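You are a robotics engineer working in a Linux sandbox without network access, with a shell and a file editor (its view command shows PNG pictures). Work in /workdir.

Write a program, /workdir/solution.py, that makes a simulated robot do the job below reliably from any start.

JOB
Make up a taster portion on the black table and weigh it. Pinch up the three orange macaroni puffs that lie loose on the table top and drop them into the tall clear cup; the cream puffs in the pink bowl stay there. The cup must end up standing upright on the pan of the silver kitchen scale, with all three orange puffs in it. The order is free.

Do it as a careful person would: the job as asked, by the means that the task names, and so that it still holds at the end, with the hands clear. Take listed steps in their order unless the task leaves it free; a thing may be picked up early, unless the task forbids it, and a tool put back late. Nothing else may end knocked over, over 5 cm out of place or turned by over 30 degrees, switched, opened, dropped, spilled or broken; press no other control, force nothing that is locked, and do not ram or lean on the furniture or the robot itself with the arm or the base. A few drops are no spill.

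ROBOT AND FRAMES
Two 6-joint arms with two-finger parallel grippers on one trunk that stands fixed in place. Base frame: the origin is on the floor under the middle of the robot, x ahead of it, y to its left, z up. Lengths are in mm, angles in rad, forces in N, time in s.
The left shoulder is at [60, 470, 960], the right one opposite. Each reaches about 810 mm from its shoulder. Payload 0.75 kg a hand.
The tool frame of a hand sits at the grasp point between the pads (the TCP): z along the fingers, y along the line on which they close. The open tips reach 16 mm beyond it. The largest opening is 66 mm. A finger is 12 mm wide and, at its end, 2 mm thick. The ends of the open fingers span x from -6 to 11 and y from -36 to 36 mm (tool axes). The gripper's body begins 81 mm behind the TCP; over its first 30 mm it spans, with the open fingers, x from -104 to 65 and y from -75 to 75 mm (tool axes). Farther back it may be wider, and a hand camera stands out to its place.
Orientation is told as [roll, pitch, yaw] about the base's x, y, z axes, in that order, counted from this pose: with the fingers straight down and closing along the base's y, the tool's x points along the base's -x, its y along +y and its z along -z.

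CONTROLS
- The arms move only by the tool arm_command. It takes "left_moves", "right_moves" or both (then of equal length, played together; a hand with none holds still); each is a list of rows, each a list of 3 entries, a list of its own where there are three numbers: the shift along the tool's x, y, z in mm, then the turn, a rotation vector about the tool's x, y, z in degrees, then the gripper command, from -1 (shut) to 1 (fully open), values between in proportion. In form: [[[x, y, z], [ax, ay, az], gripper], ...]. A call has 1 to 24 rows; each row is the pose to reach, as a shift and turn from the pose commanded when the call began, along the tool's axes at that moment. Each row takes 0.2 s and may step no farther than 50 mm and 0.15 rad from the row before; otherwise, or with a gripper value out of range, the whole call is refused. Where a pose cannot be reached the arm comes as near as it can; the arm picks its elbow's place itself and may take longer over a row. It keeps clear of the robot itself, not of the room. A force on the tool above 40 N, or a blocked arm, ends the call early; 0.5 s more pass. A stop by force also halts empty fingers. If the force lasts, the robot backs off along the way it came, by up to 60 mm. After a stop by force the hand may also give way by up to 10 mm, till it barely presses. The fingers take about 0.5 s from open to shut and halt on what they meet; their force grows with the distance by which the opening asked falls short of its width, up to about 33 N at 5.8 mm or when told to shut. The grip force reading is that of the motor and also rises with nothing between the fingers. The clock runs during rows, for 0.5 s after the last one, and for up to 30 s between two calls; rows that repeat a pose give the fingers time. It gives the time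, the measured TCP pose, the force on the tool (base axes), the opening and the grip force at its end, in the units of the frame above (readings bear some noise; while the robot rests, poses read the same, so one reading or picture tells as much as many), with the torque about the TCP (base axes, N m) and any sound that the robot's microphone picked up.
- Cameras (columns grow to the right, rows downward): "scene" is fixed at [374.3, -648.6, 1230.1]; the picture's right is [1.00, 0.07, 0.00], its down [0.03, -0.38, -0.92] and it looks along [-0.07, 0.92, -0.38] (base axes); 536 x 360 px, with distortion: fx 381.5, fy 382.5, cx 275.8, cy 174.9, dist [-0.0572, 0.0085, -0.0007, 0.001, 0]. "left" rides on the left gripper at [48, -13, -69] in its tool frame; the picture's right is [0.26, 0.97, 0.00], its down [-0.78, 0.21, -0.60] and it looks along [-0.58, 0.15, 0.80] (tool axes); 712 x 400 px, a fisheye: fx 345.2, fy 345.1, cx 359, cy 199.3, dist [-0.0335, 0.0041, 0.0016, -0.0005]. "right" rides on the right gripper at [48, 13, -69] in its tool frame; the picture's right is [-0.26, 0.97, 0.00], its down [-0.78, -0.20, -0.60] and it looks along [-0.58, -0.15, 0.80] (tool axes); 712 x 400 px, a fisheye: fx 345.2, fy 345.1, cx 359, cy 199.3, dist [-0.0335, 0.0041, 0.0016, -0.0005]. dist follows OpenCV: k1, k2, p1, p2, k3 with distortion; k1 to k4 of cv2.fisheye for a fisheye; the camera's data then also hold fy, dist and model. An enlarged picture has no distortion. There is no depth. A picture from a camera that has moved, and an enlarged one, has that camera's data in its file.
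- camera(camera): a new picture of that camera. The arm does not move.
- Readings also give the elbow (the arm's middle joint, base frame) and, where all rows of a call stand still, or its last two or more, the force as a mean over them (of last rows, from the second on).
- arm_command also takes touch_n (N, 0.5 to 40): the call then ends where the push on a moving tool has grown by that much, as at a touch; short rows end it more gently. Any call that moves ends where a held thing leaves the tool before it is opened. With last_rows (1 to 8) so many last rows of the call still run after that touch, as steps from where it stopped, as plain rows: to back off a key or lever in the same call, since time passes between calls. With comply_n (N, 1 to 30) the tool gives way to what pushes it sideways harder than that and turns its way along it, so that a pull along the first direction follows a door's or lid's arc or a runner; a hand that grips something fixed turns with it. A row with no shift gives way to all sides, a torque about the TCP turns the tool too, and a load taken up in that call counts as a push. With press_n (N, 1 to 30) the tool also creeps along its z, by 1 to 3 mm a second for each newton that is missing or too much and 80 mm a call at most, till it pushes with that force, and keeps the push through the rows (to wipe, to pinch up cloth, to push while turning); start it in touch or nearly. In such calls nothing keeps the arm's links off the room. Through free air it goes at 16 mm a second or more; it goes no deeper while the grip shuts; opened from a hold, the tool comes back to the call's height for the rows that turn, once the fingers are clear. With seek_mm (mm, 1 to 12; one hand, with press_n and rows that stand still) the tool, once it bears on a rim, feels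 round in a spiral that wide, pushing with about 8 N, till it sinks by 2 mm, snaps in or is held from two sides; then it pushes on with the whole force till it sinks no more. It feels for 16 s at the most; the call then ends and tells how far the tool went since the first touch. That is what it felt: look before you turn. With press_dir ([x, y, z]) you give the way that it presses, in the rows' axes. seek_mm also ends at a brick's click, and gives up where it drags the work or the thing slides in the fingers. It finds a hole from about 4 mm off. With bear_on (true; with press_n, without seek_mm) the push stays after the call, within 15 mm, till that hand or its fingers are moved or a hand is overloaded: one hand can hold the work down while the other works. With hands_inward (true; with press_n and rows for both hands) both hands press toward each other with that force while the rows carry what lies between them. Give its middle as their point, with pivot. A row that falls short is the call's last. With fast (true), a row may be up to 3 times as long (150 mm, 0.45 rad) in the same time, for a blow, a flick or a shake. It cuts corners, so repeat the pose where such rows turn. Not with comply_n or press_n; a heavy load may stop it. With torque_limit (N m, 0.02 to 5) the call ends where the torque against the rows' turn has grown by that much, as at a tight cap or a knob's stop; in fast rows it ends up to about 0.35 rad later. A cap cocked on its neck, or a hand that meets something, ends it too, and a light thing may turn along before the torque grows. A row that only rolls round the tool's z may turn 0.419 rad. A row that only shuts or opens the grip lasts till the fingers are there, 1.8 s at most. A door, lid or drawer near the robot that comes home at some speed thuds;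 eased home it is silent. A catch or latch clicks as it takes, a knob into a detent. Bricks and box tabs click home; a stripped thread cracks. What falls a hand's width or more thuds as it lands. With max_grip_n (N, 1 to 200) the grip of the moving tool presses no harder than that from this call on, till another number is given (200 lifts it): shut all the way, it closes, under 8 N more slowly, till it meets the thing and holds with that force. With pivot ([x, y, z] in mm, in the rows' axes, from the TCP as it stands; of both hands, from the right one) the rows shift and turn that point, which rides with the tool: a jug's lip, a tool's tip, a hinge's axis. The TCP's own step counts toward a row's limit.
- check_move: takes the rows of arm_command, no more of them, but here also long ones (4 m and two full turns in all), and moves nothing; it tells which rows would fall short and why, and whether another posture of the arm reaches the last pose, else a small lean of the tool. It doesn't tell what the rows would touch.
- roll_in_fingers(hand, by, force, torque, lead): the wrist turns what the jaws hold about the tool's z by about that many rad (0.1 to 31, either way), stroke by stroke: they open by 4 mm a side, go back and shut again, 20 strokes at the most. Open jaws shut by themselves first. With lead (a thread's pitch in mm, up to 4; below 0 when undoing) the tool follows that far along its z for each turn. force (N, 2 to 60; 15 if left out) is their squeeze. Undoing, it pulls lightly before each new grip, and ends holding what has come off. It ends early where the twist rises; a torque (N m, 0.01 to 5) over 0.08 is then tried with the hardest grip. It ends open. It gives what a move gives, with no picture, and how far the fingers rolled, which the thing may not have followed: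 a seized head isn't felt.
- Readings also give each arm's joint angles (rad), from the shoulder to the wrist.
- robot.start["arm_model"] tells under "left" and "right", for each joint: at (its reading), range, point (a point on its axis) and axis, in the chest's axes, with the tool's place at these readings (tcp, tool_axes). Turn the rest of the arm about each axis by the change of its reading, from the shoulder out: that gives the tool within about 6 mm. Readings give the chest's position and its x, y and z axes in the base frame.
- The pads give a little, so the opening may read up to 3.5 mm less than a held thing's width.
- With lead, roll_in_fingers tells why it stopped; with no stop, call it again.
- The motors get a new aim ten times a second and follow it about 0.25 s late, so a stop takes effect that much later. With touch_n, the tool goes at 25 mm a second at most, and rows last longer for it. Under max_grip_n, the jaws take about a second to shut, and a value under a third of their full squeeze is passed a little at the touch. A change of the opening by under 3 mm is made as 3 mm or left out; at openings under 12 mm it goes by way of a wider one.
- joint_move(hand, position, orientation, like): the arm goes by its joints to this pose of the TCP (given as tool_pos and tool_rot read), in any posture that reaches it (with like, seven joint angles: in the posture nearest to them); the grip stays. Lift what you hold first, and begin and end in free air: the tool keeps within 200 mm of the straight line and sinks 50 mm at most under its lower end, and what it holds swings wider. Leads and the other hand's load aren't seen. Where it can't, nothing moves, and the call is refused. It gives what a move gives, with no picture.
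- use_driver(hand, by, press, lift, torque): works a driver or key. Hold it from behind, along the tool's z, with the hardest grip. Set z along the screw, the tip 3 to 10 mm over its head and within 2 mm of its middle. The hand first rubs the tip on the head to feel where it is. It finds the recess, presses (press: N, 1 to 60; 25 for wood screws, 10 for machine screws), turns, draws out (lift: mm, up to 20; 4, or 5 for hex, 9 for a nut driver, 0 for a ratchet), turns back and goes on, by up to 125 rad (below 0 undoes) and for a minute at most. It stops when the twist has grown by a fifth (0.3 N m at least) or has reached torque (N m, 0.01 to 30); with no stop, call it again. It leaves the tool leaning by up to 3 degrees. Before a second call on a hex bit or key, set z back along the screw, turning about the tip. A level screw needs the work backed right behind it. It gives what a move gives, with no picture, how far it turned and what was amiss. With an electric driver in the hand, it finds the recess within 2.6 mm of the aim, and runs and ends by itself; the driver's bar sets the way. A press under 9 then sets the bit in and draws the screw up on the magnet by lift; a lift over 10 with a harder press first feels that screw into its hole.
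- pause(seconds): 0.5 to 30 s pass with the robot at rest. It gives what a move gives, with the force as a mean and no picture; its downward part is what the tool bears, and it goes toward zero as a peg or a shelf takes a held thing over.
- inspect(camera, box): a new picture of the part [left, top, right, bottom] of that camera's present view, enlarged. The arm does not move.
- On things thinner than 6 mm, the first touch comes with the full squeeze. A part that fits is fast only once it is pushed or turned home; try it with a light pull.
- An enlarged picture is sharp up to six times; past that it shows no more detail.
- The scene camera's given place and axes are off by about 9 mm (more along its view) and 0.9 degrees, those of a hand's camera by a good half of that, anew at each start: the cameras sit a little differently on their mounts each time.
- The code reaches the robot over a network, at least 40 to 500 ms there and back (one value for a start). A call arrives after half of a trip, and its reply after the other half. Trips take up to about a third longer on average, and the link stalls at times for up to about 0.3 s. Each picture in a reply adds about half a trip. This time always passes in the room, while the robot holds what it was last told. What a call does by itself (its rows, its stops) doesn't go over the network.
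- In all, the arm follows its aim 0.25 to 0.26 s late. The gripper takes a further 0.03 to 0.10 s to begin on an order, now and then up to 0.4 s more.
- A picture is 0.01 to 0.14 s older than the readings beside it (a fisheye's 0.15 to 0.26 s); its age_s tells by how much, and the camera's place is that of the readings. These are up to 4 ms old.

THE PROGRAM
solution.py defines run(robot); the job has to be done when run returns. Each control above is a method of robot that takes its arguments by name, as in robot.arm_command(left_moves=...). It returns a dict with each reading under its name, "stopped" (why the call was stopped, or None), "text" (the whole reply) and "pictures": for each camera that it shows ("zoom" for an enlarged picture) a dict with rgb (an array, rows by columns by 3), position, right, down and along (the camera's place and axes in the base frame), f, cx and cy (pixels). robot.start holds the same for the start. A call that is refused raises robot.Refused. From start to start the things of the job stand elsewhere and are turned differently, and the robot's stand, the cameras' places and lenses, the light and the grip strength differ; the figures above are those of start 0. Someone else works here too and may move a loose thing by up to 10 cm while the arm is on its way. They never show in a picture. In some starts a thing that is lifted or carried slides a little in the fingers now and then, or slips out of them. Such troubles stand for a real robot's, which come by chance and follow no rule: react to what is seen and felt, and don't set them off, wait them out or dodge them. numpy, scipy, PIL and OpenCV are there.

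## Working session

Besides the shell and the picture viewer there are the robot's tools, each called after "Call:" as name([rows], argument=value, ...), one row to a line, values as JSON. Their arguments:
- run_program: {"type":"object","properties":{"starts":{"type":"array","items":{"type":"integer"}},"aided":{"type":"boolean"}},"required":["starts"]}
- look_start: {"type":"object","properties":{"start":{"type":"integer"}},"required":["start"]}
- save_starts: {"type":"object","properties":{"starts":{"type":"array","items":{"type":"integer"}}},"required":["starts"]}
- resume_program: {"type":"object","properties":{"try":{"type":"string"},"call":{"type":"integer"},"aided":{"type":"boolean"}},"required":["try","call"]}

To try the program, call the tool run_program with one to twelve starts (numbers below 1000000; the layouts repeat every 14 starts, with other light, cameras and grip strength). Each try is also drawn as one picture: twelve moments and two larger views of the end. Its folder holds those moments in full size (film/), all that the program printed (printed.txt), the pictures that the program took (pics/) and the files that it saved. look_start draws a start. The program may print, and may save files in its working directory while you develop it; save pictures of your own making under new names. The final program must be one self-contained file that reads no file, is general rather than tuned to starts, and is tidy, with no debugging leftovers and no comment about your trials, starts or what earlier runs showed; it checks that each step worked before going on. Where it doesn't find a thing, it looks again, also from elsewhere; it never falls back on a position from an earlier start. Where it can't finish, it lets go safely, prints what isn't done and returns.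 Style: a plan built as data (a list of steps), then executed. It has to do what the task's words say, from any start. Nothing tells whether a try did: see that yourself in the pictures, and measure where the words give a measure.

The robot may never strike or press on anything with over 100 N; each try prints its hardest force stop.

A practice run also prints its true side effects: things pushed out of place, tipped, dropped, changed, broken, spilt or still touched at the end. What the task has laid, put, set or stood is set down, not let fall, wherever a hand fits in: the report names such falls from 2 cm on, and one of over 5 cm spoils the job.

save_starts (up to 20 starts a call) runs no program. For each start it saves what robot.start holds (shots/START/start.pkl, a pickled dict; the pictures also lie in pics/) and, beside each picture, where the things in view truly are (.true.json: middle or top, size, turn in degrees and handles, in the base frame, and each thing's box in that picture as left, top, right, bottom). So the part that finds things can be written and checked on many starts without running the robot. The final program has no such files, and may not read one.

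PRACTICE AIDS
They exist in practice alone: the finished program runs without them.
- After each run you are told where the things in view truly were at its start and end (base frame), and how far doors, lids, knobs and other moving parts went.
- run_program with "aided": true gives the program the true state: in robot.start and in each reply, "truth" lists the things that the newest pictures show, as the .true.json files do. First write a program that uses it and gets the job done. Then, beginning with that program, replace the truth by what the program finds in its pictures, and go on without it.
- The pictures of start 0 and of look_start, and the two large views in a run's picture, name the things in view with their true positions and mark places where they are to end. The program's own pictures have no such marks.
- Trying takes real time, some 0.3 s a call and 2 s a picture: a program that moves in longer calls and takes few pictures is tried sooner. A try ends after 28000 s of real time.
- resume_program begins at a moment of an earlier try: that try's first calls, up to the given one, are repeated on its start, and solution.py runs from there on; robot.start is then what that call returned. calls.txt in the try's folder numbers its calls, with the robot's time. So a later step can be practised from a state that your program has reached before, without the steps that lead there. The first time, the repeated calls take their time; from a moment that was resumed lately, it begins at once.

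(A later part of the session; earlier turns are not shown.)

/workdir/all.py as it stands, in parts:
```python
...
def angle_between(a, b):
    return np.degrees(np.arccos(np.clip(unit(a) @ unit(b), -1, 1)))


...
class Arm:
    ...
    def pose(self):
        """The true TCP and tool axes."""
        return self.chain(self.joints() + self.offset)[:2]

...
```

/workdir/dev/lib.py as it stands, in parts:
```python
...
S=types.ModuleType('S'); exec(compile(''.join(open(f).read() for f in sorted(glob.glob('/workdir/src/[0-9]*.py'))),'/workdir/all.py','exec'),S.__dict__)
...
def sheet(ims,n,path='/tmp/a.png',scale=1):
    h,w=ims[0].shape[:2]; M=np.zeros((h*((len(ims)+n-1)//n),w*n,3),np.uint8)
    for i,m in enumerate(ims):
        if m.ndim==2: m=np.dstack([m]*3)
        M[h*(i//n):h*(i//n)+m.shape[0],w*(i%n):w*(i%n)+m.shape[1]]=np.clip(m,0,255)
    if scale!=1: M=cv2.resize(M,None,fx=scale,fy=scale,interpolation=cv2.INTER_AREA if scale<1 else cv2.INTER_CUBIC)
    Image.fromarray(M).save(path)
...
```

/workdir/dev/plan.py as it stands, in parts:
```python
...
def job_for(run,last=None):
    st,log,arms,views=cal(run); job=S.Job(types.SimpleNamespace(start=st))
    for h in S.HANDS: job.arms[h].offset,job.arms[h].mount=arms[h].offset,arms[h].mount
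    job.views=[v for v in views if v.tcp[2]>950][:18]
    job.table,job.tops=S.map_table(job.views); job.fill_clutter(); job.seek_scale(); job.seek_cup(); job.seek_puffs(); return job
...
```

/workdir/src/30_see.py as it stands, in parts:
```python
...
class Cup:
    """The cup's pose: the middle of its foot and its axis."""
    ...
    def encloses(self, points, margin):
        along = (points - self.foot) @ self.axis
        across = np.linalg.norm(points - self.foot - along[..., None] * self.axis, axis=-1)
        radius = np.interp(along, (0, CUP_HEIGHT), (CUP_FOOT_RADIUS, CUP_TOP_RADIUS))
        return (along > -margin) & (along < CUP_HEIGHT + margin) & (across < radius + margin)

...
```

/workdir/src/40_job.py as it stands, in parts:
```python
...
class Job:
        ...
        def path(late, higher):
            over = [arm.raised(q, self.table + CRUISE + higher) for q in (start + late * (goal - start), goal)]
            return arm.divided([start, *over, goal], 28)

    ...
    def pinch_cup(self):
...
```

Call:
run_program(starts=[112,113,114,115,116,117,118,119,120,121,122,123])

```text
start 112: the program ran to its end; ended at 213 s after 133 calls; force stops 0; side effects: none; picture: runs/018_start112/film.png
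truly, at the start (base frame, mm): macaroni puff middle [376.0, -105.0, 728.0], turned 100.0 degrees; clear cup middle [537.0, 96.0, 795.0], turned 55.0 degrees; macaroni puff middle [408.0, -52.0, 728.0], turned -98.0 degrees; macaroni puff middle [339.0, -35.0, 728.0], turned -12.0 degrees; kitchen scale pan top [380.0, 148.0, 738.0], turned 0.0 degrees; kitchen scale middle [380.0, 130.0, 729.0], turned 0.0 degrees; kitchen scale tare button middle [435.0, 44.0, 739.0], slid to -0.0 (shut 0.0, open 2.0); clear tub middle [345.0, 308.0, 752.0], turned -89.0 degrees; zip bag middle [340.0, 308.0, 725.0]; zip bag middle [314.0, 302.0, 725.0]; fan rotor middle [577.0, -91.0, 825.0], turned to -0.0 degrees (shut 0.0, open 360.0); zip bag middle [345.0, 319.0, 727.0]; zip bag middle [294.0, 314.0, 724.0]; zip bag middle [295.0, 318.0, 726.0]; fan head middle [579.0, -93.0, 822.0], turned to 42.0 degrees (shut 0.0, open 60.0); zip bag middle [383.0, 323.0, 725.0]
truly, at the end (base frame, mm): macaroni puff middle [383.0, 157.0, 749.0], turned 143.0 degrees; clear cup middle [378.0, 144.0, 813.0], turned 53.0 degrees; macaroni puff middle [368.0, 137.0, 749.0], turned -82.0 degrees; macaroni puff middle [366.0, 152.0, 749.0], turned -37.0 degrees; kitchen scale pan top [380.0, 148.0, 738.0], turned 0.0 degrees; clear tub middle [345.0, 308.0, 752.0], turned -89.0 degrees; zip bag middle [295.0, 318.0, 726.0]; zip bag middle [314.0, 302.0, 725.0]; zip bag middle [294.0, 314.0, 724.0]; zip bag middle [340.0, 308.0, 725.0]; zip bag middle [345.0, 319.0, 727.0]; zip bag middle [383.0, 323.0, 725.0]; zip bag middle [390.0, 325.0, 724.0]; kitchen scale middle [380.0, 130.0, 729.0], turned 0.0 degrees; macaroni puff middle [318.0, 439.0, 731.0], turned -70.0 degrees; macaroni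 puff middle [302.0, 447.0, 731.0], turned -65.0 degrees
truly, parts that move: kitchen scale tare button slides from 0 (shut) to 2 (open) mm: -0 at the start, -0 to -0 on the way, -0 at the end; fan rotor turns from 0 (shut) to 360 (open) degrees: -0 at the start, -0 to -0 on the way, -0 at the end; fan head turns from 0 (shut) to 60 (open) degrees: 42 at the start, 42 to 42 on the way, 42 at the end; fan switch slides from 0 (shut) to 14 (open) mm: 0 at the start, 0 to 0 on the way, 0 at the end; box front flap turns from 0 (shut) to 170 (open) degrees: -0 at the start, -0 to -0 on the way, -0 at the end
Done: the cup stands on the pan with the three orange puffs in it.

start 113: the program ran to its end; ended at 330 s after 180 calls; force stops 0; side effects: none; picture: runs/018_start113/film.png
truly, at the start (base frame, mm): macaroni puff middle [310.0, -98.0, 728.0], turned 179.0 degrees; clear cup middle [596.0, 88.0, 795.0], turned -53.0 degrees; macaroni puff middle [425.0, -95.0, 728.0], turned -138.0 degrees; macaroni puff middle [343.0, -130.0, 728.0], turned -137.0 degrees; kitchen scale pan top [380.0, 98.0, 738.0], turned 0.0 degrees; clear tub middle [344.0, 258.0, 752.0], turned -89.0 degrees; kitchen scale middle [380.0, 80.0, 729.0], turned 0.0 degrees; zip bag middle [340.0, 258.0, 725.0]; zip bag middle [314.0, 252.0, 725.0]; fan rotor middle [577.0, -141.0, 825.0], turned to -0.0 degrees (shut 0.0, open 360.0); zip bag middle [295.0, 268.0, 726.0]; fan head middle [579.0, -143.0, 822.0], turned to 42.0 degrees (shut 0.0, open 60.0); zip bag middle [294.0, 264.0, 724.0]; zip bag middle [345.0, 270.0, 727.0]; zip bag middle [382.0, 273.0, 725.0]; zip bag middle [390.0, 275.0, 724.0]
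truly, at the end (base frame, mm): macaroni puff middle [371.0, 108.0, 750.0], turned 142.0 degrees; clear cup middle [379.0, 94.0, 813.0], turned -18.0 degrees; macaroni puff middle [382.0, 79.0, 750.0], turned 116.0 degrees; macaroni puff middle [381.0, 97.0, 749.0], turned 134.0 degrees; kitchen scale pan top [380.0, 98.0, 738.0], turned 0.0 degrees; clear tub middle [344.0, 258.0, 752.0], turned -89.0 degrees; zip bag middle [295.0, 268.0, 726.0]; zip bag middle [294.0, 264.0, 724.0]; zip bag middle [314.0, 252.0, 725.0]; zip bag middle [340.0, 258.0, 725.0]; zip bag middle [345.0, 270.0, 727.0]; zip bag middle [382.0, 273.0, 725.0]; zip bag middle [390.0, 275.0, 724.0]; macaroni puff middle [318.0, 389.0, 731.0], turned -70.0 degrees; macaroni puff middle [302.0, 397.0, 731.0], turned -65.0 degrees; macaroni puff middle [290.0, 408.0, 731.0], turned -28.0 degrees
truly, parts that move: fan rotor turns from 0 (shut) to 360 (open) degrees: -0 at the start, -0 to -0 on the way, -0 at the end; fan head turns from 0 (shut) to 60 (open) degrees: 42 at the start, 42 to 42 on the way, 42 at the end; box front flap turns from 0 (shut) to 170 (open) degrees: -0 at the start, -0 to -0 on the way, -0 at the end; kitchen scale tare button slides from 0 (shut) to 2 (open) mm: -0 at the start, -0 to -0 on the way, -0 at the end; fan switch slides from 0 (shut) to 14 (open) mm: 0 at the start, 0 to 0 on the way, 0 at the end; box back flap turns from 0 (shut) to 170 (open) degrees: -0 at the start, -0 to -0 on the way, -0 at the end
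pinch the cup's rim: the cup is not where it was
Done: the cup stands on the pan with the three orange puffs in it.

start 114: the program ran to its end; ended at 208 s after 141 calls; force stops 0; side effects: none; picture: runs/018_start114/film.png
truly, at the start (base frame, mm): macaroni puff middle [302.0, -120.0, 728.0], turned 147.0 degrees; clear cup middle [598.0, 115.0, 795.0], turned -88.0 degrees; macaroni puff middle [336.0, -163.0, 728.0], turned 11.0 degrees; macaroni puff middle [447.0, -182.0, 728.0], turned -177.0 degrees; kitchen scale pan top [380.0, 98.0, 738.0], turned 0.0 degrees; kitchen scale middle [380.0, 80.0, 729.0], turned 0.0 degrees; fan rotor middle [577.0, -141.0, 825.0], turned to -0.0 degrees (shut 0.0, open 360.0); fan head middle [579.0, -143.0, 822.0], turned to 42.0 degrees (shut 0.0, open 60.0); clear tub middle [345.0, 258.0, 752.0], turned -89.0 degrees; kitchen scale tare button middle [435.0, -6.0, 739.0], slid to -0.0 (shut 0.0, open 2.0); zip bag middle [314.0, 252.0, 725.0]; zip bag middle [340.0, 258.0, 725.0]; zip bag middle [294.0, 264.0, 724.0]; zip bag middle [295.0, 268.0, 726.0]; zip bag middle [345.0, 269.0, 727.0]; zip bag middle [383.0, 273.0, 725.0]
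truly, at the end (base frame, mm): macaroni puff middle [385.0, 78.0, 749.0], turned -58.0 degrees; clear cup middle [379.0, 93.0, 813.0], turned -94.0 degrees; macaroni puff middle [376.0, 91.0, 749.0], turned -26.0 degrees; macaroni puff middle [393.0, 101.0, 750.0], turned -65.0 degrees; kitchen scale pan top [380.0, 98.0, 738.0], turned 0.0 degrees; clear tub middle [345.0, 258.0, 752.0], turned -89.0 degrees; zip bag middle [295.0, 268.0, 726.0]; zip bag middle [294.0, 264.0, 724.0]; zip bag middle [314.0, 252.0, 725.0]; zip bag middle [340.0, 258.0, 725.0]; zip bag middle [345.0, 269.0, 727.0]; zip bag middle [383.0, 273.0, 725.0]; zip bag middle [390.0, 275.0, 724.0]; macaroni puff middle [318.0, 389.0, 731.0], turned -70.0 degrees; macaroni puff middle [302.0, 397.0, 731.0], turned -65.0 degrees; macaroni puff middle [290.0, 408.0, 731.0], turned -28.0 degrees
truly, parts that move: fan rotor turns from 0 (shut) to 360 (open) degrees: -0 at the start, -0 to -0 on the way, -0 at the end; fan head turns from 0 (shut) to 60 (open) degrees: 42 at the start, 42 to 42 on the way, 42 at the end; kitchen scale tare button slides from 0 (shut) to 2 (open) mm: -0 at the start, -0 to -0 on the way, -0 at the end; box front flap turns from 0 (shut) to 170 (open) degrees: -0 at the start, -0 to -0 on the way, -0 at the end; box back flap turns from 0 (shut) to 170 (open) degrees: -0 at the start, -0 to -0 on the way, -0 at the end; fan switch slides from 0 (shut) to 14 (open) mm: 0 at the start, 0 to 0 on the way, 0 at the end
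Done: the cup stands on the pan with the three orange puffs in it.

start 115: the program ran to its end; ended at 215 s after 138 calls; force stops 0; side effects: none; picture: runs/018_start115/film.png
truly, at the start (base frame, mm): macaroni puff middle [369.0, -108.0, 728.0], turned -148.0 degrees; clear cup middle [575.0, 89.0, 795.0], turned -3.0 degrees; macaroni puff middle [444.0, -123.0, 728.0], turned 100.0 degrees; macaroni puff middle [361.0, -9.0, 728.0], turned 142.0 degrees; kitchen scale pan top [380.0, 148.0, 738.0], turned 0.0 degrees; kitchen scale middle [380.0, 130.0, 729.0], turned 0.0 degrees; kitchen scale tare button middle [435.0, 44.0, 739.0], slid to -0.0 (shut 0.0, open 2.0); fan rotor middle [577.0, -91.0, 825.0], turned to -0.0 degrees (shut 0.0, open 360.0); clear tub middle [345.0, 308.0, 752.0], turned -89.0 degrees; fan head middle [579.0, -93.0, 822.0], turned to 42.0 degrees (shut 0.0, open 60.0); zip bag middle [340.0, 308.0, 725.0]; zip bag middle [314.0, 302.0, 725.0]; zip bag middle [294.0, 314.0, 724.0]; zip bag middle [295.0, 318.0, 726.0]; zip bag middle [345.0, 319.0, 727.0]; zip bag middle [383.0, 323.0, 725.0]
truly, at the end (base frame, mm): macaroni puff middle [368.0, 150.0, 749.0], turned 130.0 degrees; clear cup middle [381.0, 143.0, 813.0], turned -2.0 degrees; macaroni puff middle [385.0, 132.0, 749.0], turned -87.0 degrees; macaroni puff middle [389.0, 151.0, 750.0], turned 102.0 degrees; kitchen scale pan top [380.0, 148.0, 738.0], turned 0.0 degrees; clear tub middle [345.0, 308.0, 752.0], turned -89.0 degrees; zip bag middle [295.0, 318.0, 726.0]; zip bag middle [314.0, 302.0, 725.0]; zip bag middle [294.0, 314.0, 724.0]; zip bag middle [340.0, 308.0, 725.0]; zip bag middle [345.0, 319.0, 727.0]; zip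 bag middle [383.0, 323.0, 725.0]; zip bag middle [390.0, 325.0, 724.0]; kitchen scale middle [380.0, 130.0, 729.0], turned 0.0 degrees; macaroni puff middle [318.0, 439.0, 731.0], turned -70.0 degrees; macaroni puff middle [302.0, 447.0, 731.0], turned -65.0 degrees
truly, parts that move: kitchen scale tare button slides from 0 (shut) to 2 (open) mm: -0 at the start, -0 to -0 on the way, -0 at the end; fan rotor turns from 0 (shut) to 360 (open) degrees: -0 at the start, -0 to -0 on the way, -0 at the end; fan head turns from 0 (shut) to 60 (open) degrees: 42 at the start, 42 to 42 on the way, 42 at the end; box front flap turns from 0 (shut) to 170 (open) degrees: -0 at the start, -0 to -0 on the way, -0 at the end; fan switch slides from 0 (shut) to 14 (open) mm: 0 at the start, 0 to 0 on the way, 0 at the end
Done: the cup stands on the pan with the three orange puffs in it.

start 116: the program ran to its end; ended at 240 s after 143 calls; force stops 0; side effects: none; picture: runs/018_start116/film.png
truly, at the start (base frame, mm): macaroni puff middle [355.0, -144.0, 728.0], turned 93.0 degrees; clear cup middle [587.0, 158.0, 795.0], turned -12.0 degrees; macaroni puff middle [307.0, -17.0, 728.0], turned -160.0 degrees; macaroni puff middle [498.0, 54.0, 728.0], turned 86.0 degrees; kitchen scale pan top [380.0, 148.0, 738.0], turned 0.0 degrees; kitchen scale middle [380.0, 130.0, 729.0], turned 0.0 degrees; clear tub middle [344.0, 308.0, 752.0], turned -89.0 degrees; kitchen scale tare button middle [435.0, 44.0, 739.0], slid to -0.0 (shut 0.0, open 2.0); zip bag middle [340.0, 308.0, 725.0]; zip bag middle [314.0, 302.0, 725.0]; zip bag middle [294.0, 314.0, 724.0]; zip bag middle [295.0, 318.0, 726.0]; zip bag middle [345.0, 320.0, 727.0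]; zip bag middle [382.0, 323.0, 725.0]; zip bag middle [390.0, 325.0, 724.0]; fan rotor middle [577.0, -91.0, 825.0], turned to -0.0 degrees (shut 0.0, open 360.0)
truly, at the end (base frame, mm): macaroni puff middle [386.0, 159.0, 750.0], turned -158.0 degrees; clear cup middle [379.0, 145.0, 813.0], turned -16.0 degrees; macaroni puff middle [387.0, 136.0, 749.0], turned -153.0 degrees; macaroni puff middle [373.0, 147.0, 749.0], turned -56.0 degrees; kitchen scale pan top [380.0, 148.0, 738.0], turned 0.0 degrees; clear tub middle [344.0, 308.0, 752.0], turned -89.0 degrees; zip bag middle [295.0, 318.0, 726.0]; zip bag middle [314.0, 302.0, 725.0]; zip bag middle [294.0, 314.0, 724.0]; zip bag middle [340.0, 308.0, 725.0]; zip bag middle [345.0, 320.0, 727.0]; zip bag middle [382.0, 323.0, 725.0]; zip bag middle [390.0, 325.0, 724.0]; kitchen scale middle [380.0, 130.0, 729.0], turned 0.0 degrees; macaroni puff middle [318.0, 439.0, 731.0], turned -70.0 degrees; macaroni puff middle [302.0, 447.0, 731.0], turned -65.0 degrees
truly, parts that move: kitchen scale tare button slides from 0 (shut) to 2 (open) mm: -0 at the start, -0 to -0 on the way, -0 at the end; fan rotor turns from 0 (shut) to 360 (open) degrees: -0 at the start, -0 to -0 on the way, -0 at the end; box front flap turns from 0 (shut) to 170 (open) degrees: -0 at the start, -0 to -0 on the way, -0 at the end; fan head turns from 0 (shut) to 60 (open) degrees: 42 at the start, 42 to 42 on the way, 42 at the end; box back flap turns from 0 (shut) to 170 (open) degrees: -0 at the start, -0 to -0 on the way, -0 at the end
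Done: the cup stands on the pan with the three orange puffs in it.

start 117: the program ran to its end; ended at 260 s after 136 calls; force stops 0; side effects: none; picture: runs/018_start117/film.png
truly, at the start (base frame, mm): macaroni puff middle [456.0, -38.0, 728.0], turned -139.0 degrees; clear cup middle [573.0, 118.0, 795.0], turned 132.0 degrees; macaroni puff middle [365.0, -16.0, 728.0], turned -7.0 degrees; macaroni puff middle [407.0, -108.0, 728.0], turned -87.0 degrees; kitchen scale pan top [380.0, 148.0, 738.0], turned 0.0 degrees; kitchen scale middle [380.0, 130.0, 729.0], turned 0.0 degrees; clear tub middle [344.0, 308.0, 752.0], turned -89.0 degrees; zip bag middle [314.0, 302.0, 725.0]; zip bag middle [340.0, 308.0, 725.0]; kitchen scale tare button middle [435.0, 44.0, 739.0], slid to -0.0 (shut 0.0, open 2.0); zip bag middle [294.0, 314.0, 724.0]; zip bag middle [295.0, 318.0, 726.0]; zip bag middle [345.0, 320.0, 727.0]; fan rotor middle [577.0, -91.0, 825.0], turned to -0.0 degrees (shut 0.0, open 360.0); zip bag middle [382.0, 323.0, 725.0]; fan head middle [579.0, -93.0, 822.0], turned to 42.0 degrees (shut 0.0, open 60.0)
truly, at the end (base frame, mm): macaroni puff middle [373.0, 159.0, 749.0], turned 35.0 degrees; clear cup middle [380.0, 145.0, 813.0], turned 138.0 degrees; macaroni puff middle [384.0, 147.0, 749.0], turned -75.0 degrees; macaroni puff middle [384.0, 131.0, 749.0], turned -165.0 degrees; kitchen scale pan top [380.0, 148.0, 738.0], turned 0.0 degrees; clear tub middle [344.0, 308.0, 752.0], turned -89.0 degrees; zip bag middle [295.0, 318.0, 726.0]; zip bag middle [314.0, 302.0, 725.0]; zip bag middle [294.0, 314.0, 724.0]; zip bag middle [340.0, 308.0, 725.0]; zip bag middle [345.0, 320.0, 727.0];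 zip bag middle [382.0, 323.0, 725.0]; zip bag middle [390.0, 325.0, 724.0]; kitchen scale middle [380.0, 130.0, 729.0], turned 0.0 degrees; macaroni puff middle [318.0, 439.0, 731.0], turned -70.0 degrees; macaroni puff middle [302.0, 447.0, 731.0], turned -65.0 degrees
truly, parts that move: kitchen scale tare button slides from 0 (shut) to 2 (open) mm: -0 at the start, -0 to -0 on the way, -0 at the end; fan rotor turns from 0 (shut) to 360 (open) degrees: -0 at the start, -0 to -0 on the way, -0 at the end; fan head turns from 0 (shut) to 60 (open) degrees: 42 at the start, 42 to 42 on the way, 42 at the end; box front flap turns from 0 (shut) to 170 (open) degrees: -0 at the start, -0 to -0 on the way, -0 at the end; box back flap turns from 0 (shut) to 170 (open) degrees: -0 at the start, -0 to -0 on the way, -0 at the end; fan switch slides from 0 (shut) to 14 (open) mm: 0 at the start, 0 to 0 on the way, 0 at the end
Done: the cup stands on the pan with the three orange puffs in it.

start 118: the program ran to its end; ended at 337 s after 174 calls; force stops 0; side effects: none; picture: runs/018_start118/film.png
truly, at the start (base frame, mm): macaroni puff middle [335.0, -168.0, 728.0], turned 9.0 degrees; clear cup middle [528.0, 55.0, 795.0], turned 0.0 degrees; macaroni puff middle [289.0, -124.0, 728.0], turned 8.0 degrees; macaroni puff middle [323.0, -70.0, 728.0], turned 157.0 degrees; kitchen scale pan top [380.0, 98.0, 738.0], turned 0.0 degrees; kitchen scale middle [380.0, 80.0, 729.0], turned 0.0 degrees; clear tub middle [344.0, 258.0, 752.0], turned -89.0 degrees; fan rotor middle [577.0, -141.0, 825.0], turned to -0.0 degrees (shut 0.0, open 360.0); fan head middle [579.0, -143.0, 822.0], turned to 42.0 degrees (shut 0.0, open 60.0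); zip bag middle [340.0, 258.0, 725.0]; zip bag middle [314.0, 252.0, 725.0]; zip bag middle [345.0, 270.0, 727.0]; zip bag middle [295.0, 268.0, 726.0]; zip bag middle [294.0, 264.0, 724.0]; kitchen scale tare button middle [435.0, -6.0, 739.0], slid to -0.0 (shut 0.0, open 2.0); zip bag middle [382.0, 273.0, 725.0]
truly, at the end (base frame, mm): macaroni puff middle [374.0, 109.0, 749.0], turned -75.0 degrees; clear cup middle [380.0, 96.0, 813.0], turned 5.0 degrees; macaroni puff middle [395.0, 102.0, 749.0], turned 8.0 degrees; macaroni puff middle [380.0, 93.0, 749.0], turned -165.0 degrees; kitchen scale pan top [380.0, 98.0, 738.0], turned 0.0 degrees; clear tub middle [344.0, 258.0, 752.0], turned -89.0 degrees; zip bag middle [295.0, 268.0, 726.0]; zip bag middle [294.0, 264.0, 724.0]; zip bag middle [314.0, 252.0, 725.0]; zip bag middle [340.0, 258.0, 725.0]; zip bag middle [345.0, 270.0, 727.0]; zip bag middle [382.0, 273.0, 725.0]; zip bag middle [390.0, 275.0, 724.0]; macaroni puff middle [318.0, 389.0, 731.0], turned -70.0 degrees; macaroni puff middle [302.0, 397.0, 731.0], turned -65.0 degrees; macaroni puff middle [290.0, 408.0, 731.0], turned -28.0 degrees
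truly, parts that move: fan rotor turns from 0 (shut) to 360 (open) degrees: -0 at the start, -0 to -0 on the way, -0 at the end; fan head turns from 0 (shut) to 60 (open) degrees: 42 at the start, 42 to 42 on the way, 42 at the end; kitchen scale tare button slides from 0 (shut) to 2 (open) mm: -0 at the start, -0 to -0 on the way, -0 at the end; box front flap turns from 0 (shut) to 170 (open) degrees: -0 at the start, -0 to -0 on the way, -0 at the end; box back flap turns from 0 (shut) to 170 (open) degrees: -0 at the start, -0 to -0 on the way, -0 at the end; fan switch slides from 0 (shut) to 14 (open) mm: 0 at the start, 0 to 0 on the way, 0 at the end
pinch the cup's rim: the cup is not where it was
Done: the cup stands on the pan with the three orange puffs in it.

start 119: the program ran to its end; ended at 206 s after 136 calls; force stops 0; side effects: none; picture: runs/018_start119/film.png
truly, at the start (base frame, mm): macaroni puff middle [412.0, -122.0, 728.0], turned 83.0 degrees; clear cup middle [546.0, 87.0, 795.0], turned 79.0 degrees; macaroni puff middle [380.0, -192.0, 728.0], turned 176.0 degrees; macaroni puff middle [387.0, -58.0, 728.0], turned -15.0 degrees; kitchen scale pan top [380.0, 98.0, 738.0], turned 0.0 degrees; kitchen scale middle [380.0, 80.0, 729.0], turned 0.0 degrees; fan rotor middle [577.0, -141.0, 825.0], turned to -0.0 degrees (shut 0.0, open 360.0); clear tub middle [344.0, 258.0, 752.0], turned -89.0 degrees; fan head middle [579.0, -143.0, 822.0], turned to 42.0 degrees (shut 0.0, open 60.0); zip bag middle [340.0, 258.0, 725.0]; zip bag middle [314.0, 252.0, 725.0]; kitchen scale tare button middle [435.0, -6.0, 739.0], slid to -0.0 (shut 0.0, open 2.0); zip bag middle [345.0, 270.0, 727.0]; zip bag middle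 [295.0, 268.0, 726.0]; zip bag middle [294.0, 264.0, 724.0]; zip bag middle [382.0, 273.0, 725.0]
truly, at the end (base frame, mm): macaroni puff middle [383.0, 82.0, 749.0], turned -99.0 degrees; clear cup middle [378.0, 94.0, 813.0], turned 71.0 degrees; macaroni puff middle [370.0, 95.0, 749.0], turned 157.0 degrees; macaroni puff middle [388.0, 103.0, 749.0], turned -18.0 degrees; kitchen scale pan top [380.0, 98.0, 738.0], turned 0.0 degrees; clear tub middle [344.0, 258.0, 752.0], turned -89.0 degrees; zip bag middle [295.0, 268.0, 726.0]; zip bag middle [294.0, 264.0, 724.0]; zip bag middle [314.0, 252.0, 725.0]; zip bag middle [340.0, 258.0, 725.0]; zip bag middle [345.0, 270.0, 727.0]; zip bag middle [382.0, 273.0, 725.0]; zip bag middle [390.0, 275.0, 724.0]; macaroni puff middle [318.0, 389.0, 731.0], turned -70.0 degrees; macaroni puff middle [302.0, 397.0, 731.0], turned -65.0 degrees; macaroni puff middle [290.0, 408.0, 731.0], turned -28.0 degrees
truly, parts that move: fan rotor turns from 0 (shut) to 360 (open) degrees: -0 at the start, -0 to -0 on the way, -0 at the end; fan head turns from 0 (shut) to 60 (open) degrees: 42 at the start, 42 to 42 on the way, 42 at the end; kitchen scale tare button slides from 0 (shut) to 2 (open) mm: -0 at the start, -0 to -0 on the way, -0 at the end; box front flap turns from 0 (shut) to 170 (open) degrees: -0 at the start, -0 to -0 on the way, -0 at the end; fan switch slides from 0 (shut) to 14 (open) mm: 0 at the start, 0 to 0 on the way, 0 at the end
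Done: the cup stands on the pan with the three orange puffs in it.

start 120: the program ran to its end; ended at 266 s after 139 calls; force stops 0; side effects: none; picture: runs/018_start120/film.png
truly, at the start (base frame, mm): macaroni puff middle [326.0, -129.0, 728.0], turned 140.0 degrees; clear cup middle [637.0, 70.0, 795.0], turned 12.0 degrees; macaroni puff middle [283.0, -22.0, 728.0], turned -70.0 degrees; macaroni puff middle [444.0, -40.0, 728.0], turned -83.0 degrees; kitchen scale pan top [380.0, 148.0, 738.0], turned 0.0 degrees; kitchen scale middle [380.0, 130.0, 729.0], turned 0.0 degrees; fan rotor middle [577.0, -91.0, 825.0], turned to -0.0 degrees (shut 0.0, open 360.0); fan head middle [579.0, -93.0, 822.0], turned to 42.0 degrees (shut 0.0, open 60.0); clear tub middle [344.0, 308.0, 752.0], turned -89.0 degrees; zip bag middle [314.0, 302.0, 725.0]; zip bag middle [340.0, 308.0, 725.0]; zip bag middle [294.0, 314.0, 724.0]; zip bag middle [295.0, 318.0, 726.0]; kitchen scale tare button middle [435.0, 44.0, 739.0], slid to -0.0 (shut 0.0, open 2.0); zip bag middle [345.0, 320.0, 727.0]; zip bag middle [382.0, 323.0, 725.0]
truly, at the end (base frame, mm): macaroni puff middle [399.0, 145.0, 749.0], turned -1.0 degrees; clear cup middle [386.0, 149.0, 813.0], turned 55.0 degrees; macaroni puff middle [381.0, 141.0, 750.0], turned -101.0 degrees; macaroni puff middle [384.0, 160.0, 750.0], turned -176.0 degrees; kitchen scale pan top [380.0, 148.0, 738.0], turned 0.0 degrees; clear tub middle [344.0, 308.0, 752.0], turned -89.0 degrees; zip bag middle [295.0, 318.0, 726.0]; zip bag middle [314.0, 302.0, 725.0]; zip bag middle [294.0, 314.0, 724.0]; zip bag middle [340.0, 308.0, 725.0]; zip bag middle [345.0, 320.0, 727.0]; zip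 bag middle [382.0, 323.0, 725.0]; zip bag middle [390.0, 325.0, 724.0]; kitchen scale middle [380.0, 130.0, 729.0], turned 0.0 degrees; macaroni puff middle [318.0, 439.0, 731.0], turned -70.0 degrees; macaroni puff middle [302.0, 447.0, 731.0], turned -65.0 degrees
truly, parts that move: fan rotor turns from 0 (shut) to 360 (open) degrees: -0 at the start, -0 to -0 on the way, -0 at the end; fan head turns from 0 (shut) to 60 (open) degrees: 42 at the start, 42 to 42 on the way, 42 at the end; kitchen scale tare button slides from 0 (shut) to 2 (open) mm: -0 at the start, -0 to -0 on the way, -0 at the end; box front flap turns from 0 (shut) to 170 (open) degrees: -0 at the start, -0 to -0 on the way, -0 at the end; fan switch slides from 0 (shut) to 14 (open) mm: 0 at the start, 0 to 0 on the way, 0 at the end; box back flap turns from 0 (shut) to 170 (open) degrees: -0 at the start, -0 to -0 on the way, -0 at the end
Done: the cup stands on the pan with the three orange puffs in it.

start 121: the program ran to its end; ended at 246 s after 132 calls; force stops 0; side effects: none; picture: runs/018_start121/film.png
truly, at the start (base frame, mm): macaroni puff middle [459.0, -101.0, 728.0], turned -59.0 degrees; clear cup middle [598.0, 115.0, 795.0], turned -176.0 degrees; macaroni puff middle [384.0, -111.0, 728.0], turned 49.0 degrees; macaroni puff middle [433.0, -2.0, 728.0], turned -116.0 degrees; kitchen scale pan top [430.0, 148.0, 738.0], turned 0.0 degrees; kitchen scale middle [430.0, 130.0, 729.0], turned 0.0 degrees; kitchen scale tare button middle [485.0, 44.0, 739.0], slid to -0.0 (shut 0.0, open 2.0); clear tub middle [394.0, 308.0, 752.0], turned -89.0 degrees; fan rotor middle [627.0, -91.0, 825.0], turned to -0.0 degrees (shut 0.0,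 open 360.0); zip bag middle [364.0, 302.0, 725.0]; fan head middle [629.0, -93.0, 822.0], turned to 42.0 degrees (shut 0.0, open 60.0); zip bag middle [390.0, 308.0, 725.0]; zip bag middle [344.0, 314.0, 724.0]; zip bag middle [345.0, 318.0, 726.0]; zip bag middle [395.0, 320.0, 727.0]; zip bag middle [432.0, 323.0, 725.0]
truly, at the end (base frame, mm): macaroni puff middle [443.0, 146.0, 749.0], turned -149.0 degrees; clear cup middle [432.0, 147.0, 813.0], turned -173.0 degrees; macaroni puff middle [418.0, 139.0, 749.0], turned 32.0 degrees; macaroni puff middle [430.0, 159.0, 749.0], turned 136.0 degrees; kitchen scale pan top [430.0, 148.0, 738.0], turned 0.0 degrees; clear tub middle [394.0, 308.0, 752.0], turned -89.0 degrees; zip bag middle [345.0, 318.0, 726.0]; zip bag middle [344.0, 314.0, 724.0]; zip bag middle [364.0, 302.0, 725.0]; zip bag middle [390.0, 308.0, 725.0]; zip bag middle [395.0, 320.0, 727.0]; zip bag middle [432.0, 323.0, 725.0]; zip bag middle [440.0, 325.0, 724.0]; macaroni puff middle [368.0, 439.0, 731.0], turned -70.0 degrees; macaroni puff middle [352.0, 447.0, 731.0], turned -65.0 degrees; macaroni puff middle [340.0, 458.0, 731.0], turned -28.0 degrees
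truly, parts that move: kitchen scale tare button slides from 0 (shut) to 2 (open) mm: -0 at the start, -0 to -0 on the way, -0 at the end; fan rotor turns from 0 (shut) to 360 (open) degrees: -0 at the start, -0 to -0 on the way, -0 at the end; fan head turns from 0 (shut) to 60 (open) degrees: 42 at the start, 42 to 42 on the way, 42 at the end; box front flap turns from 0 (shut) to 170 (open) degrees: -0 at the start, -0 to -0 on the way, -0 at the end; fan switch slides from 0 (shut) to 14 (open) mm: 0 at the start, 0 to 0 on the way, 0 at the end
Done: the cup stands on the pan with the three orange puffs in it.

start 122: the program ran to its end; ended at 216 s after 142 calls; force stops 0; side effects: none; picture: runs/018_start122/film.png
truly, at the start (base frame, mm): macaroni puff middle [301.0, -136.0, 728.0], turned 117.0 degrees; clear cup middle [541.0, 103.0, 795.0], turned -33.0 degrees; macaroni puff middle [418.0, -118.0, 728.0], turned 117.0 degrees; macaroni puff middle [440.0, -5.0, 728.0], turned 158.0 degrees; kitchen scale pan top [380.0, 148.0, 738.0], turned 0.0 degrees; kitchen scale middle [380.0, 130.0, 729.0], turned 0.0 degrees; kitchen scale tare button middle [435.0, 44.0, 739.0], slid to -0.0 (shut 0.0, open 2.0); fan rotor middle [577.0, -91.0, 825.0], turned to -0.0 degrees (shut 0.0, open 360.0); fan head middle [579.0, -93.0, 822.0], turned to 42.0 degrees (shut 0.0, open 60.0); clear tub middle [344.0, 308.0, 752.0], turned -89.0 degrees; zip bag middle [340.0, 308.0, 725.0]; zip bag middle [314.0, 302.0, 725.0]; zip bag middle [345.0, 320.0, 727.0]; zip bag middle [294.0, 314.0, 724.0]; zip bag middle [295.0, 318.0, 726.0]; zip bag middle [382.0, 323.0, 725.0]
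truly, at the end (base frame, mm): macaroni puff middle [373.0, 158.0, 749.0], turned -88.0 degrees; clear cup middle [384.0, 146.0, 813.0], turned -37.0 degrees; macaroni puff middle [382.0, 133.0, 750.0], turned 123.0 degrees; macaroni puff middle [396.0, 155.0, 749.0], turned 24.0 degrees; kitchen scale pan top [380.0, 148.0, 738.0], turned 0.0 degrees; clear tub middle [344.0, 308.0, 752.0], turned -89.0 degrees; zip bag middle [295.0, 318.0, 726.0]; zip bag middle [314.0, 302.0, 725.0]; zip bag middle [294.0, 314.0, 724.0]; zip bag middle [340.0, 308.0, 725.0]; zip bag middle [345.0, 320.0, 727.0]; zip bag middle [382.0, 323.0, 725.0]; zip bag middle [390.0, 325.0, 724.0]; kitchen scale middle [380.0, 130.0, 729.0], turned 0.0 degrees; macaroni puff middle [318.0, 439.0, 731.0], turned -70.0 degrees; macaroni puff middle [302.0, 447.0, 731.0], turned -65.0 degrees
truly, parts that move: kitchen scale tare button slides from 0 (shut) to 2 (open) mm: -0 at the start, -0 to -0 on the way, -0 at the end; fan rotor turns from 0 (shut) to 360 (open) degrees: -0 at the start, -0 to -0 on the way, -0 at the end; fan head turns from 0 (shut) to 60 (open) degrees: 42 at the start, 42 to 42 on the way, 42 at the end; box front flap turns from 0 (shut) to 170 (open) degrees: -0 at the start, -0 to -0 on the way, -0 at the end; fan switch slides from 0 (shut) to 14 (open) mm: 0 at the start, 0 to 0 on the way, 0 at the end
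Done: the cup stands on the pan with the three orange puffs in it.

start 123: the program ran to its end; ended at 254 s after 133 calls; force stops 0; side effects: none; picture: runs/018_start123/film.png
truly, at the start (base frame, mm): macaroni puff middle [449.0, -16.0, 728.0], turned 125.0 degrees; clear cup middle [536.0, 152.0, 795.0], turned -122.0 degrees; macaroni puff middle [294.0, -88.0, 728.0], turned -140.0 degrees; macaroni puff middle [501.0, 47.0, 728.0], turned -32.0 degrees; kitchen scale pan top [380.0, 148.0, 738.0], turned 0.0 degrees; kitchen scale middle [380.0, 130.0, 729.0], turned 0.0 degrees; clear tub middle [344.0, 308.0, 752.0], turned -89.0 degrees; zip bag middle [314.0, 302.0, 725.0]; zip bag middle [340.0, 308.0, 725.0]; zip bag middle [294.0, 314.0, 724.0]; zip bag middle [295.0, 318.0, 726.0]; kitchen scale tare button middle [435.0, 44.0, 739.0], slid to -0.0 (shut 0.0, open 2.0); zip bag middle [345.0, 320.0, 727.0]; zip bag middle [382.0, 323.0, 725.0]; zip bag middle [390.0, 325.0, 724.0]; fan rotor middle [577.0, -91.0, 825.0], turned to -0.0 degrees (shut 0.0, open 360.0)
truly, at the end (base frame, mm): macaroni puff middle [394.0, 150.0, 749.0], turned 176.0 degrees; clear cup middle [379.0, 146.0, 813.0], turned -122.0 degrees; macaroni puff middle [367.0, 138.0, 749.0], turned -51.0 degrees; macaroni puff middle [389.0, 134.0, 751.0], turned 46.0 degrees; kitchen scale pan top [380.0, 148.0, 738.0], turned 0.0 degrees; clear tub middle [344.0, 308.0, 752.0], turned -89.0 degrees; zip bag middle [295.0, 318.0, 726.0]; zip bag middle [314.0, 302.0, 725.0]; zip bag middle [294.0, 314.0, 724.0]; zip bag middle [340.0, 308.0, 725.0]; zip bag middle [345.0, 320.0, 727.0]; zip bag middle [382.0, 323.0, 725.0]; zip bag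 middle [390.0, 325.0, 724.0]; kitchen scale middle [380.0, 130.0, 729.0], turned 0.0 degrees; macaroni puff middle [318.0, 439.0, 731.0], turned -70.0 degrees; macaroni puff middle [302.0, 447.0, 731.0], turned -65.0 degrees
truly, parts that move: kitchen scale tare button slides from 0 (shut) to 2 (open) mm: -0 at the start, -0 to -0 on the way, -0 at the end; fan rotor turns from 0 (shut) to 360 (open) degrees: -0 at the start, -0 to -0 on the way, -0 at the end; box front flap turns from 0 (shut) to 170 (open) degrees: -0 at the start, -0 to -0 on the way, -0 at the end; fan head turns from 0 (shut) to 60 (open) degrees: 42 at the start, 42 to 42 on the way, 42 at the end; fan switch slides from 0 (shut) to 14 (open) mm: 0 at the start, 0 to 0 on the way, 0 at the end
Done: the cup stands on the pan with the three orange puffs in it.
```

```bash
cd /workdir/dev && cat d14.py; cat > d25.py <<'EOF'
from lib import *
import os
ims=[]
for s in (113,118):
    fs=sorted(glob.glob(f'/workdir/runs/018_start{s}/film/*.png'))
    for f in (fs[0],fs[4],fs[5],fs[11]):
        a=np.array(Image.open(f).convert('RGB')); a=cv2.resize(a,(440,290),interpolation=cv2.INTER_AREA); cv2.putText(a,f'{s} '+os.path.basename(f),(5,18),0,0.6,(255,255,0),2); ims.append(a)
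sheet(ims,4)
EOF
python3 d25.py; sed -n 37,42p ../runs/018_start113/calls.txt;  sed -n 37,42p ../runs/018_start118/calls.txt
```

```text
from plan import *
import functools
run=sys.argv[1]; job=job_for(run); job.cup=S.Cup(job.scale.pan); print(job.scale.middle)
drop=job.choose_drop; cache={}
job.choose_drop=lambda a:cache.setdefault((a.hand,tuple(job.cup.foot)),None) or cache.__setitem__((a.hand,tuple(job.cup.foot)),drop(a)) or cache[(a.hand,tuple(job.cup.foot))]
ys=np.arange(job.scale.middle[1]+120,-240,-22)
print('   ',' '.join('%4d'%y for y in ys))
for x in np.arange(600,270,-22):
    row=[]
    for y in ys:
        p=np.array([x,y,job.table+8.]); on=job.scale.covers(p)
        if on: p[2]+=18
        if np.linalg.norm((p-job.scale.pan)[:2])<34 or (not on and (np.abs(job.scale.axes@(p-job.scale.middle))<np.array(S.SCALE_HALF_SIZE)+7).all()): row.append('    '); continue
        job.puffs=[p]; job.cup=S.Cup(job.scale.pan); c=job.choose_pinch(); m=' '
        if c is None and np.linalg.norm((p-job.scale.pan)[:2])<130:
            job.cup=S.Cup(job.scale.pan+32*S.unit(S.level(job.scale.pan-p))); c=job.choose_pinch(); m='*'
        row.append('   -' if c is None else '%s%3d'%(c[0].hand[0] if m==' ' else c[0].hand[0].upper(),c[3]))
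    print(x,' '.join(row),flush=True)
37 73.4 s arm_command
38 91.4 s arm_command
39 96.2 s arm_command
40 96.4 s camera
41 98.7 s arm_command
42 98.9 s camera
37 76.2 s arm_command
38 94.6 s arm_command
39 99.0 s arm_command
40 99.4 s camera
41 101.8 s arm_command
42 103.2 s arm_command
```

View /tmp/a.png

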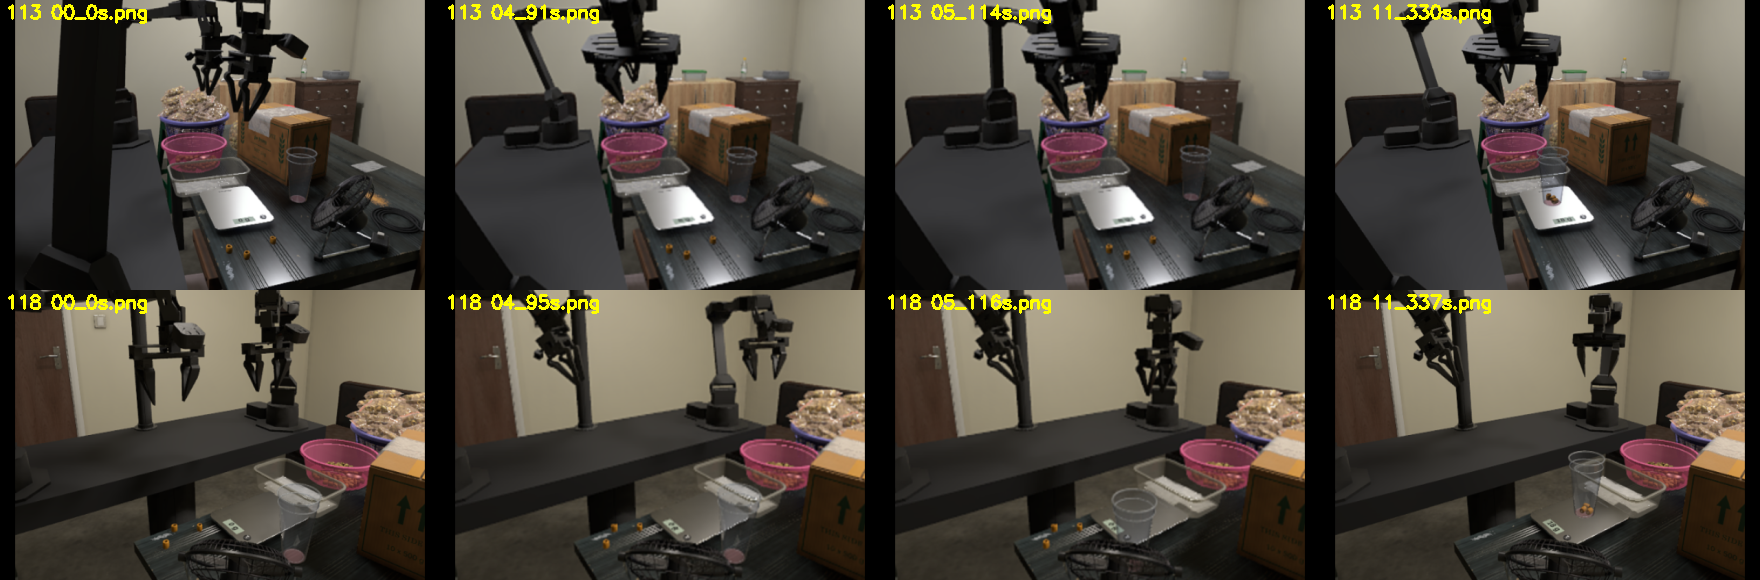

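```bash
cd /workdir/dev && cat plan.py | head -30; nproc; cat > d26.py <<'EOF'
from plan import *
run=sys.argv[1]; job=job_for(run)
c0=job.cup.foot.copy(); out=[f'{run} cup {c0} pan {job.scale.pan}']
class Got(Exception): pass
def travel(arm,pose,low=False): raise Got(arm.hand,S.angle_between(pose[1][:,2],-S.UP))
job.rest=lambda a:None; job.travel=travel
tree=S.cKDTree(job.tops); 
ys=c0[1]+np.arange(100,-101,-25); out.append('    '+' '.join('%4d'%y for y in ys))
for x in c0[0]+np.arange(100,-101,-25):
    row=[]
    for y in ys:
        p=np.array([x,y,c0[2]]); cup=S.Cup(p)
        if np.linalg.norm(p-c0)>101: row.append('    '); continue
        if cup.encloses(job.tops,2).sum()>8 or (np.abs(job.scale.axes@(p-job.scale.middle))<np.array(S.SCALE_HALF_SIZE)+27).all(): row.append('   #'); continue
        job.cup=cup
        try: job.pinch_cup()
        except Got as g: row.append(' %s%2d'%(g.args[0][0],g.args[1]))
        except S.Trouble: row.append('   -')
    out.append('%d '%x+' '.join(row))
print('\n'.join(out))
EOF
ls ../runs | grep -E "^0(08|09|10|12)" | tr '\n' ' '
```

```text
# offline check of the choices on logged surveys
from lib import *
class Stop(Exception): pass
def job_for(run,last=None):
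    st,log,arms,views=cal(run); job=S.Job(types.SimpleNamespace(start=st))
    for h in S.HANDS: job.arms[h].offset,job.arms[h].mount=arms[h].offset,arms[h].mount
    job.views=[v for v in views if v.tcp[2]>950][:18]
    job.table,job.tops=S.map_table(job.views); job.fill_clutter(); job.seek_scale(); job.seek_cup(); job.seek_puffs(); return job
if __name__=='__main__':
  for run in sys.argv[1:]:
    job=job_for(run); print('==',run,job.cup.foot,job.scale.pan,len(job.clutter))
    ch=S.cheapest; res=[]
    def spy(o,b):
        r=ch(o,b); res.append(r); return r
    S.cheapest=spy
    def stop(*a): raise Stop
    job.rest=stop
    t=time.time()
    try: job.pinch_cup()
    except Stop: pass
    (arm,spoke,side,lean),c=res[-1]; pose=S.rim_pose(job.cup,spoke,side,lean); route=job.cup_route(job.scale.pan)
    print('cup',arm.hand,round(S.heading(spoke)),side,lean,round(c,1),arm.posture(*pose),job.choose_spin(arm,pose,route,job.scale.pan,job.space(without=job.cup)),len(route),round(time.time()-t,1))
    job.cup=S.Cup(job.scale.pan)
    for a in job.arms.values():
        p,c=job.choose_drop(a); print('drop',a.hand,round(c,1),p and (round(S.angle_between(p[1][:,2],-S.UP)),a.posture(*p)))
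    while job.puffs:
        P=list(job.puffs); t=time.time()
        try: job.pinch_puff()
        except Stop: pass
        (arm,i,yaw,tilt,op),c=res[-1]; print('puff',P[i],arm.hand,round(yaw),tilt,op,round(c,1),arm.posture(*S.puff_pose(P[i],yaw,tilt)),round(time.time()-t,1))
2
008_start1 008_start3 009_start10 009_start11 009_start4 009_start5 009_start7 009_start9 010_start0 010_start12 010_start13 010_start14 010_start15 010_start16 010_start17 010_start2 010_start6 010_start8 012_start18 012_start19 012_start20 012_start21 012_start23 012_start24 012_start25 012_start26 012_start27 012_start28 012_start29 012_start30 
```

```bash
cd /workdir/dev && export OMP_NUM_THREADS=1 OPENBLAS_NUM_THREADS=1 && printf '%s\n' 010_start8 012_start26 012_start30 009_start4 009_start9 012_start27 | timeout 560 xargs -P 2 -n 1 python3 d26.py
```

```text
010_start8 cup [636.54  68.64 718.27] pan [378.   144.   736.46]
     168  143  118   93   68   43   18   -6  -31
736                        -                    
711              -    -    -    -    -          
686       l45  l45  l45    -    -    -    -     
661       l38  l45  l45  l45  l45    -    -     
636  l30  l30  l38  l38  l45  l45  l45  r45    -
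611       l30  l30  l30  l38  l45  l45    #     
586       l21  l21  l30  l30  l38  l45    #     
561            l21  l21  l30  l30  l38          
536                      l21                    
012_start26 cup [662.77 145.71 723.94] pan [381.   195.   739.98]
     245  220  195  170  145  120   95   70   45
762                        -                    
737            l45    -    -    -    -          
712       l45  l45  l45  l45    -    -    -     
687       l38  l38  l45  l45  l45  l45    -     
662  l30  l30  l30  l38  l38  l45  l45  l45  l45
637       l21  l30  l30  l30  l38  l38  l45     
612       l21  l21  l21  l30  l30  l30  l38     
587            l11  l21  l21  l21  l30          
562                      l11                    
012_start30 cup [594.08 120.59 723.65] pan [378.    99.   740.22]
     220  195  170  145  120   95   70   45   20
694                      l45                    
669              -  l38  l45  l45  l45          
644         #    #  l38  l45  l45  l45  l45     
619         #    #    #  l38  l38  l38  l45     
594    #    #    #    #  l30  l30  l38  l38  l45
569         #    #    #  l21  l21  l30  l30     
544       l 6  l11  l11  l11  l21  l21  l30     
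519            l 6  l11  l11  l11  l21          
494                      l11                    
009_start4 cup [583.37 167.77 724.53] pan [378.   153.   739.92]
     267  242  217  192  167  142  117   92   67
683                      l45                    
658            l45  l38  l38  l38  l45          
633         #    #  l38  l30  l38  l38  l38     
608         #    #    #  l21  l30  l30  l30     
583    #    #    #    #  l21  l21  l21  l30  l30
558         #    #  l11  l11  l11  l21  l21     
533       l 6  l 6  l 6  l11  l11  l11  l21     
508            l 6  l 6  l 6  l11  l11          
483                        #                    
009_start9 cup [598.02 112.43 722.65] pan [429.   144.   739.56]
     212  187  162  137  112   87   62   37   12
698                      l45                    
673            l38  l45  l45  l45  l45          
648         #  l38  l38  l38  l45  l45  l45     
623       l21  l30  l30  l30  l38  l45  l45     
598  l11  l21  l21  l21  l30  l30  l38  l38  l45
573       l11  l11  l21  l21  l30  l30  l38     
548       l11  l11  l11  l21  l21  l30  l30     
523              #    #    #    #    #          
498                        #                    
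012_start27 cup [556.11  37.8  723.31] pan [378.    99.   740.27]
     137  112   87   62   37   12  -12  -37  -62
656                      l45                    
631            l38  l45  l45  l45  r45          
606       l30  l38  l38  l45  l45  r45    #     
581       l21  l30  l30  l38  l45  r45    #     
556  l11  l21  l21  l30  l30  l38  r38    #    #
531       l11  l21  l21  l30  l30  r30  r30     
506       l11  l11  l21  l21  l30  r30  r30     
481              #    #    #    #    #          
456                        #                    
```

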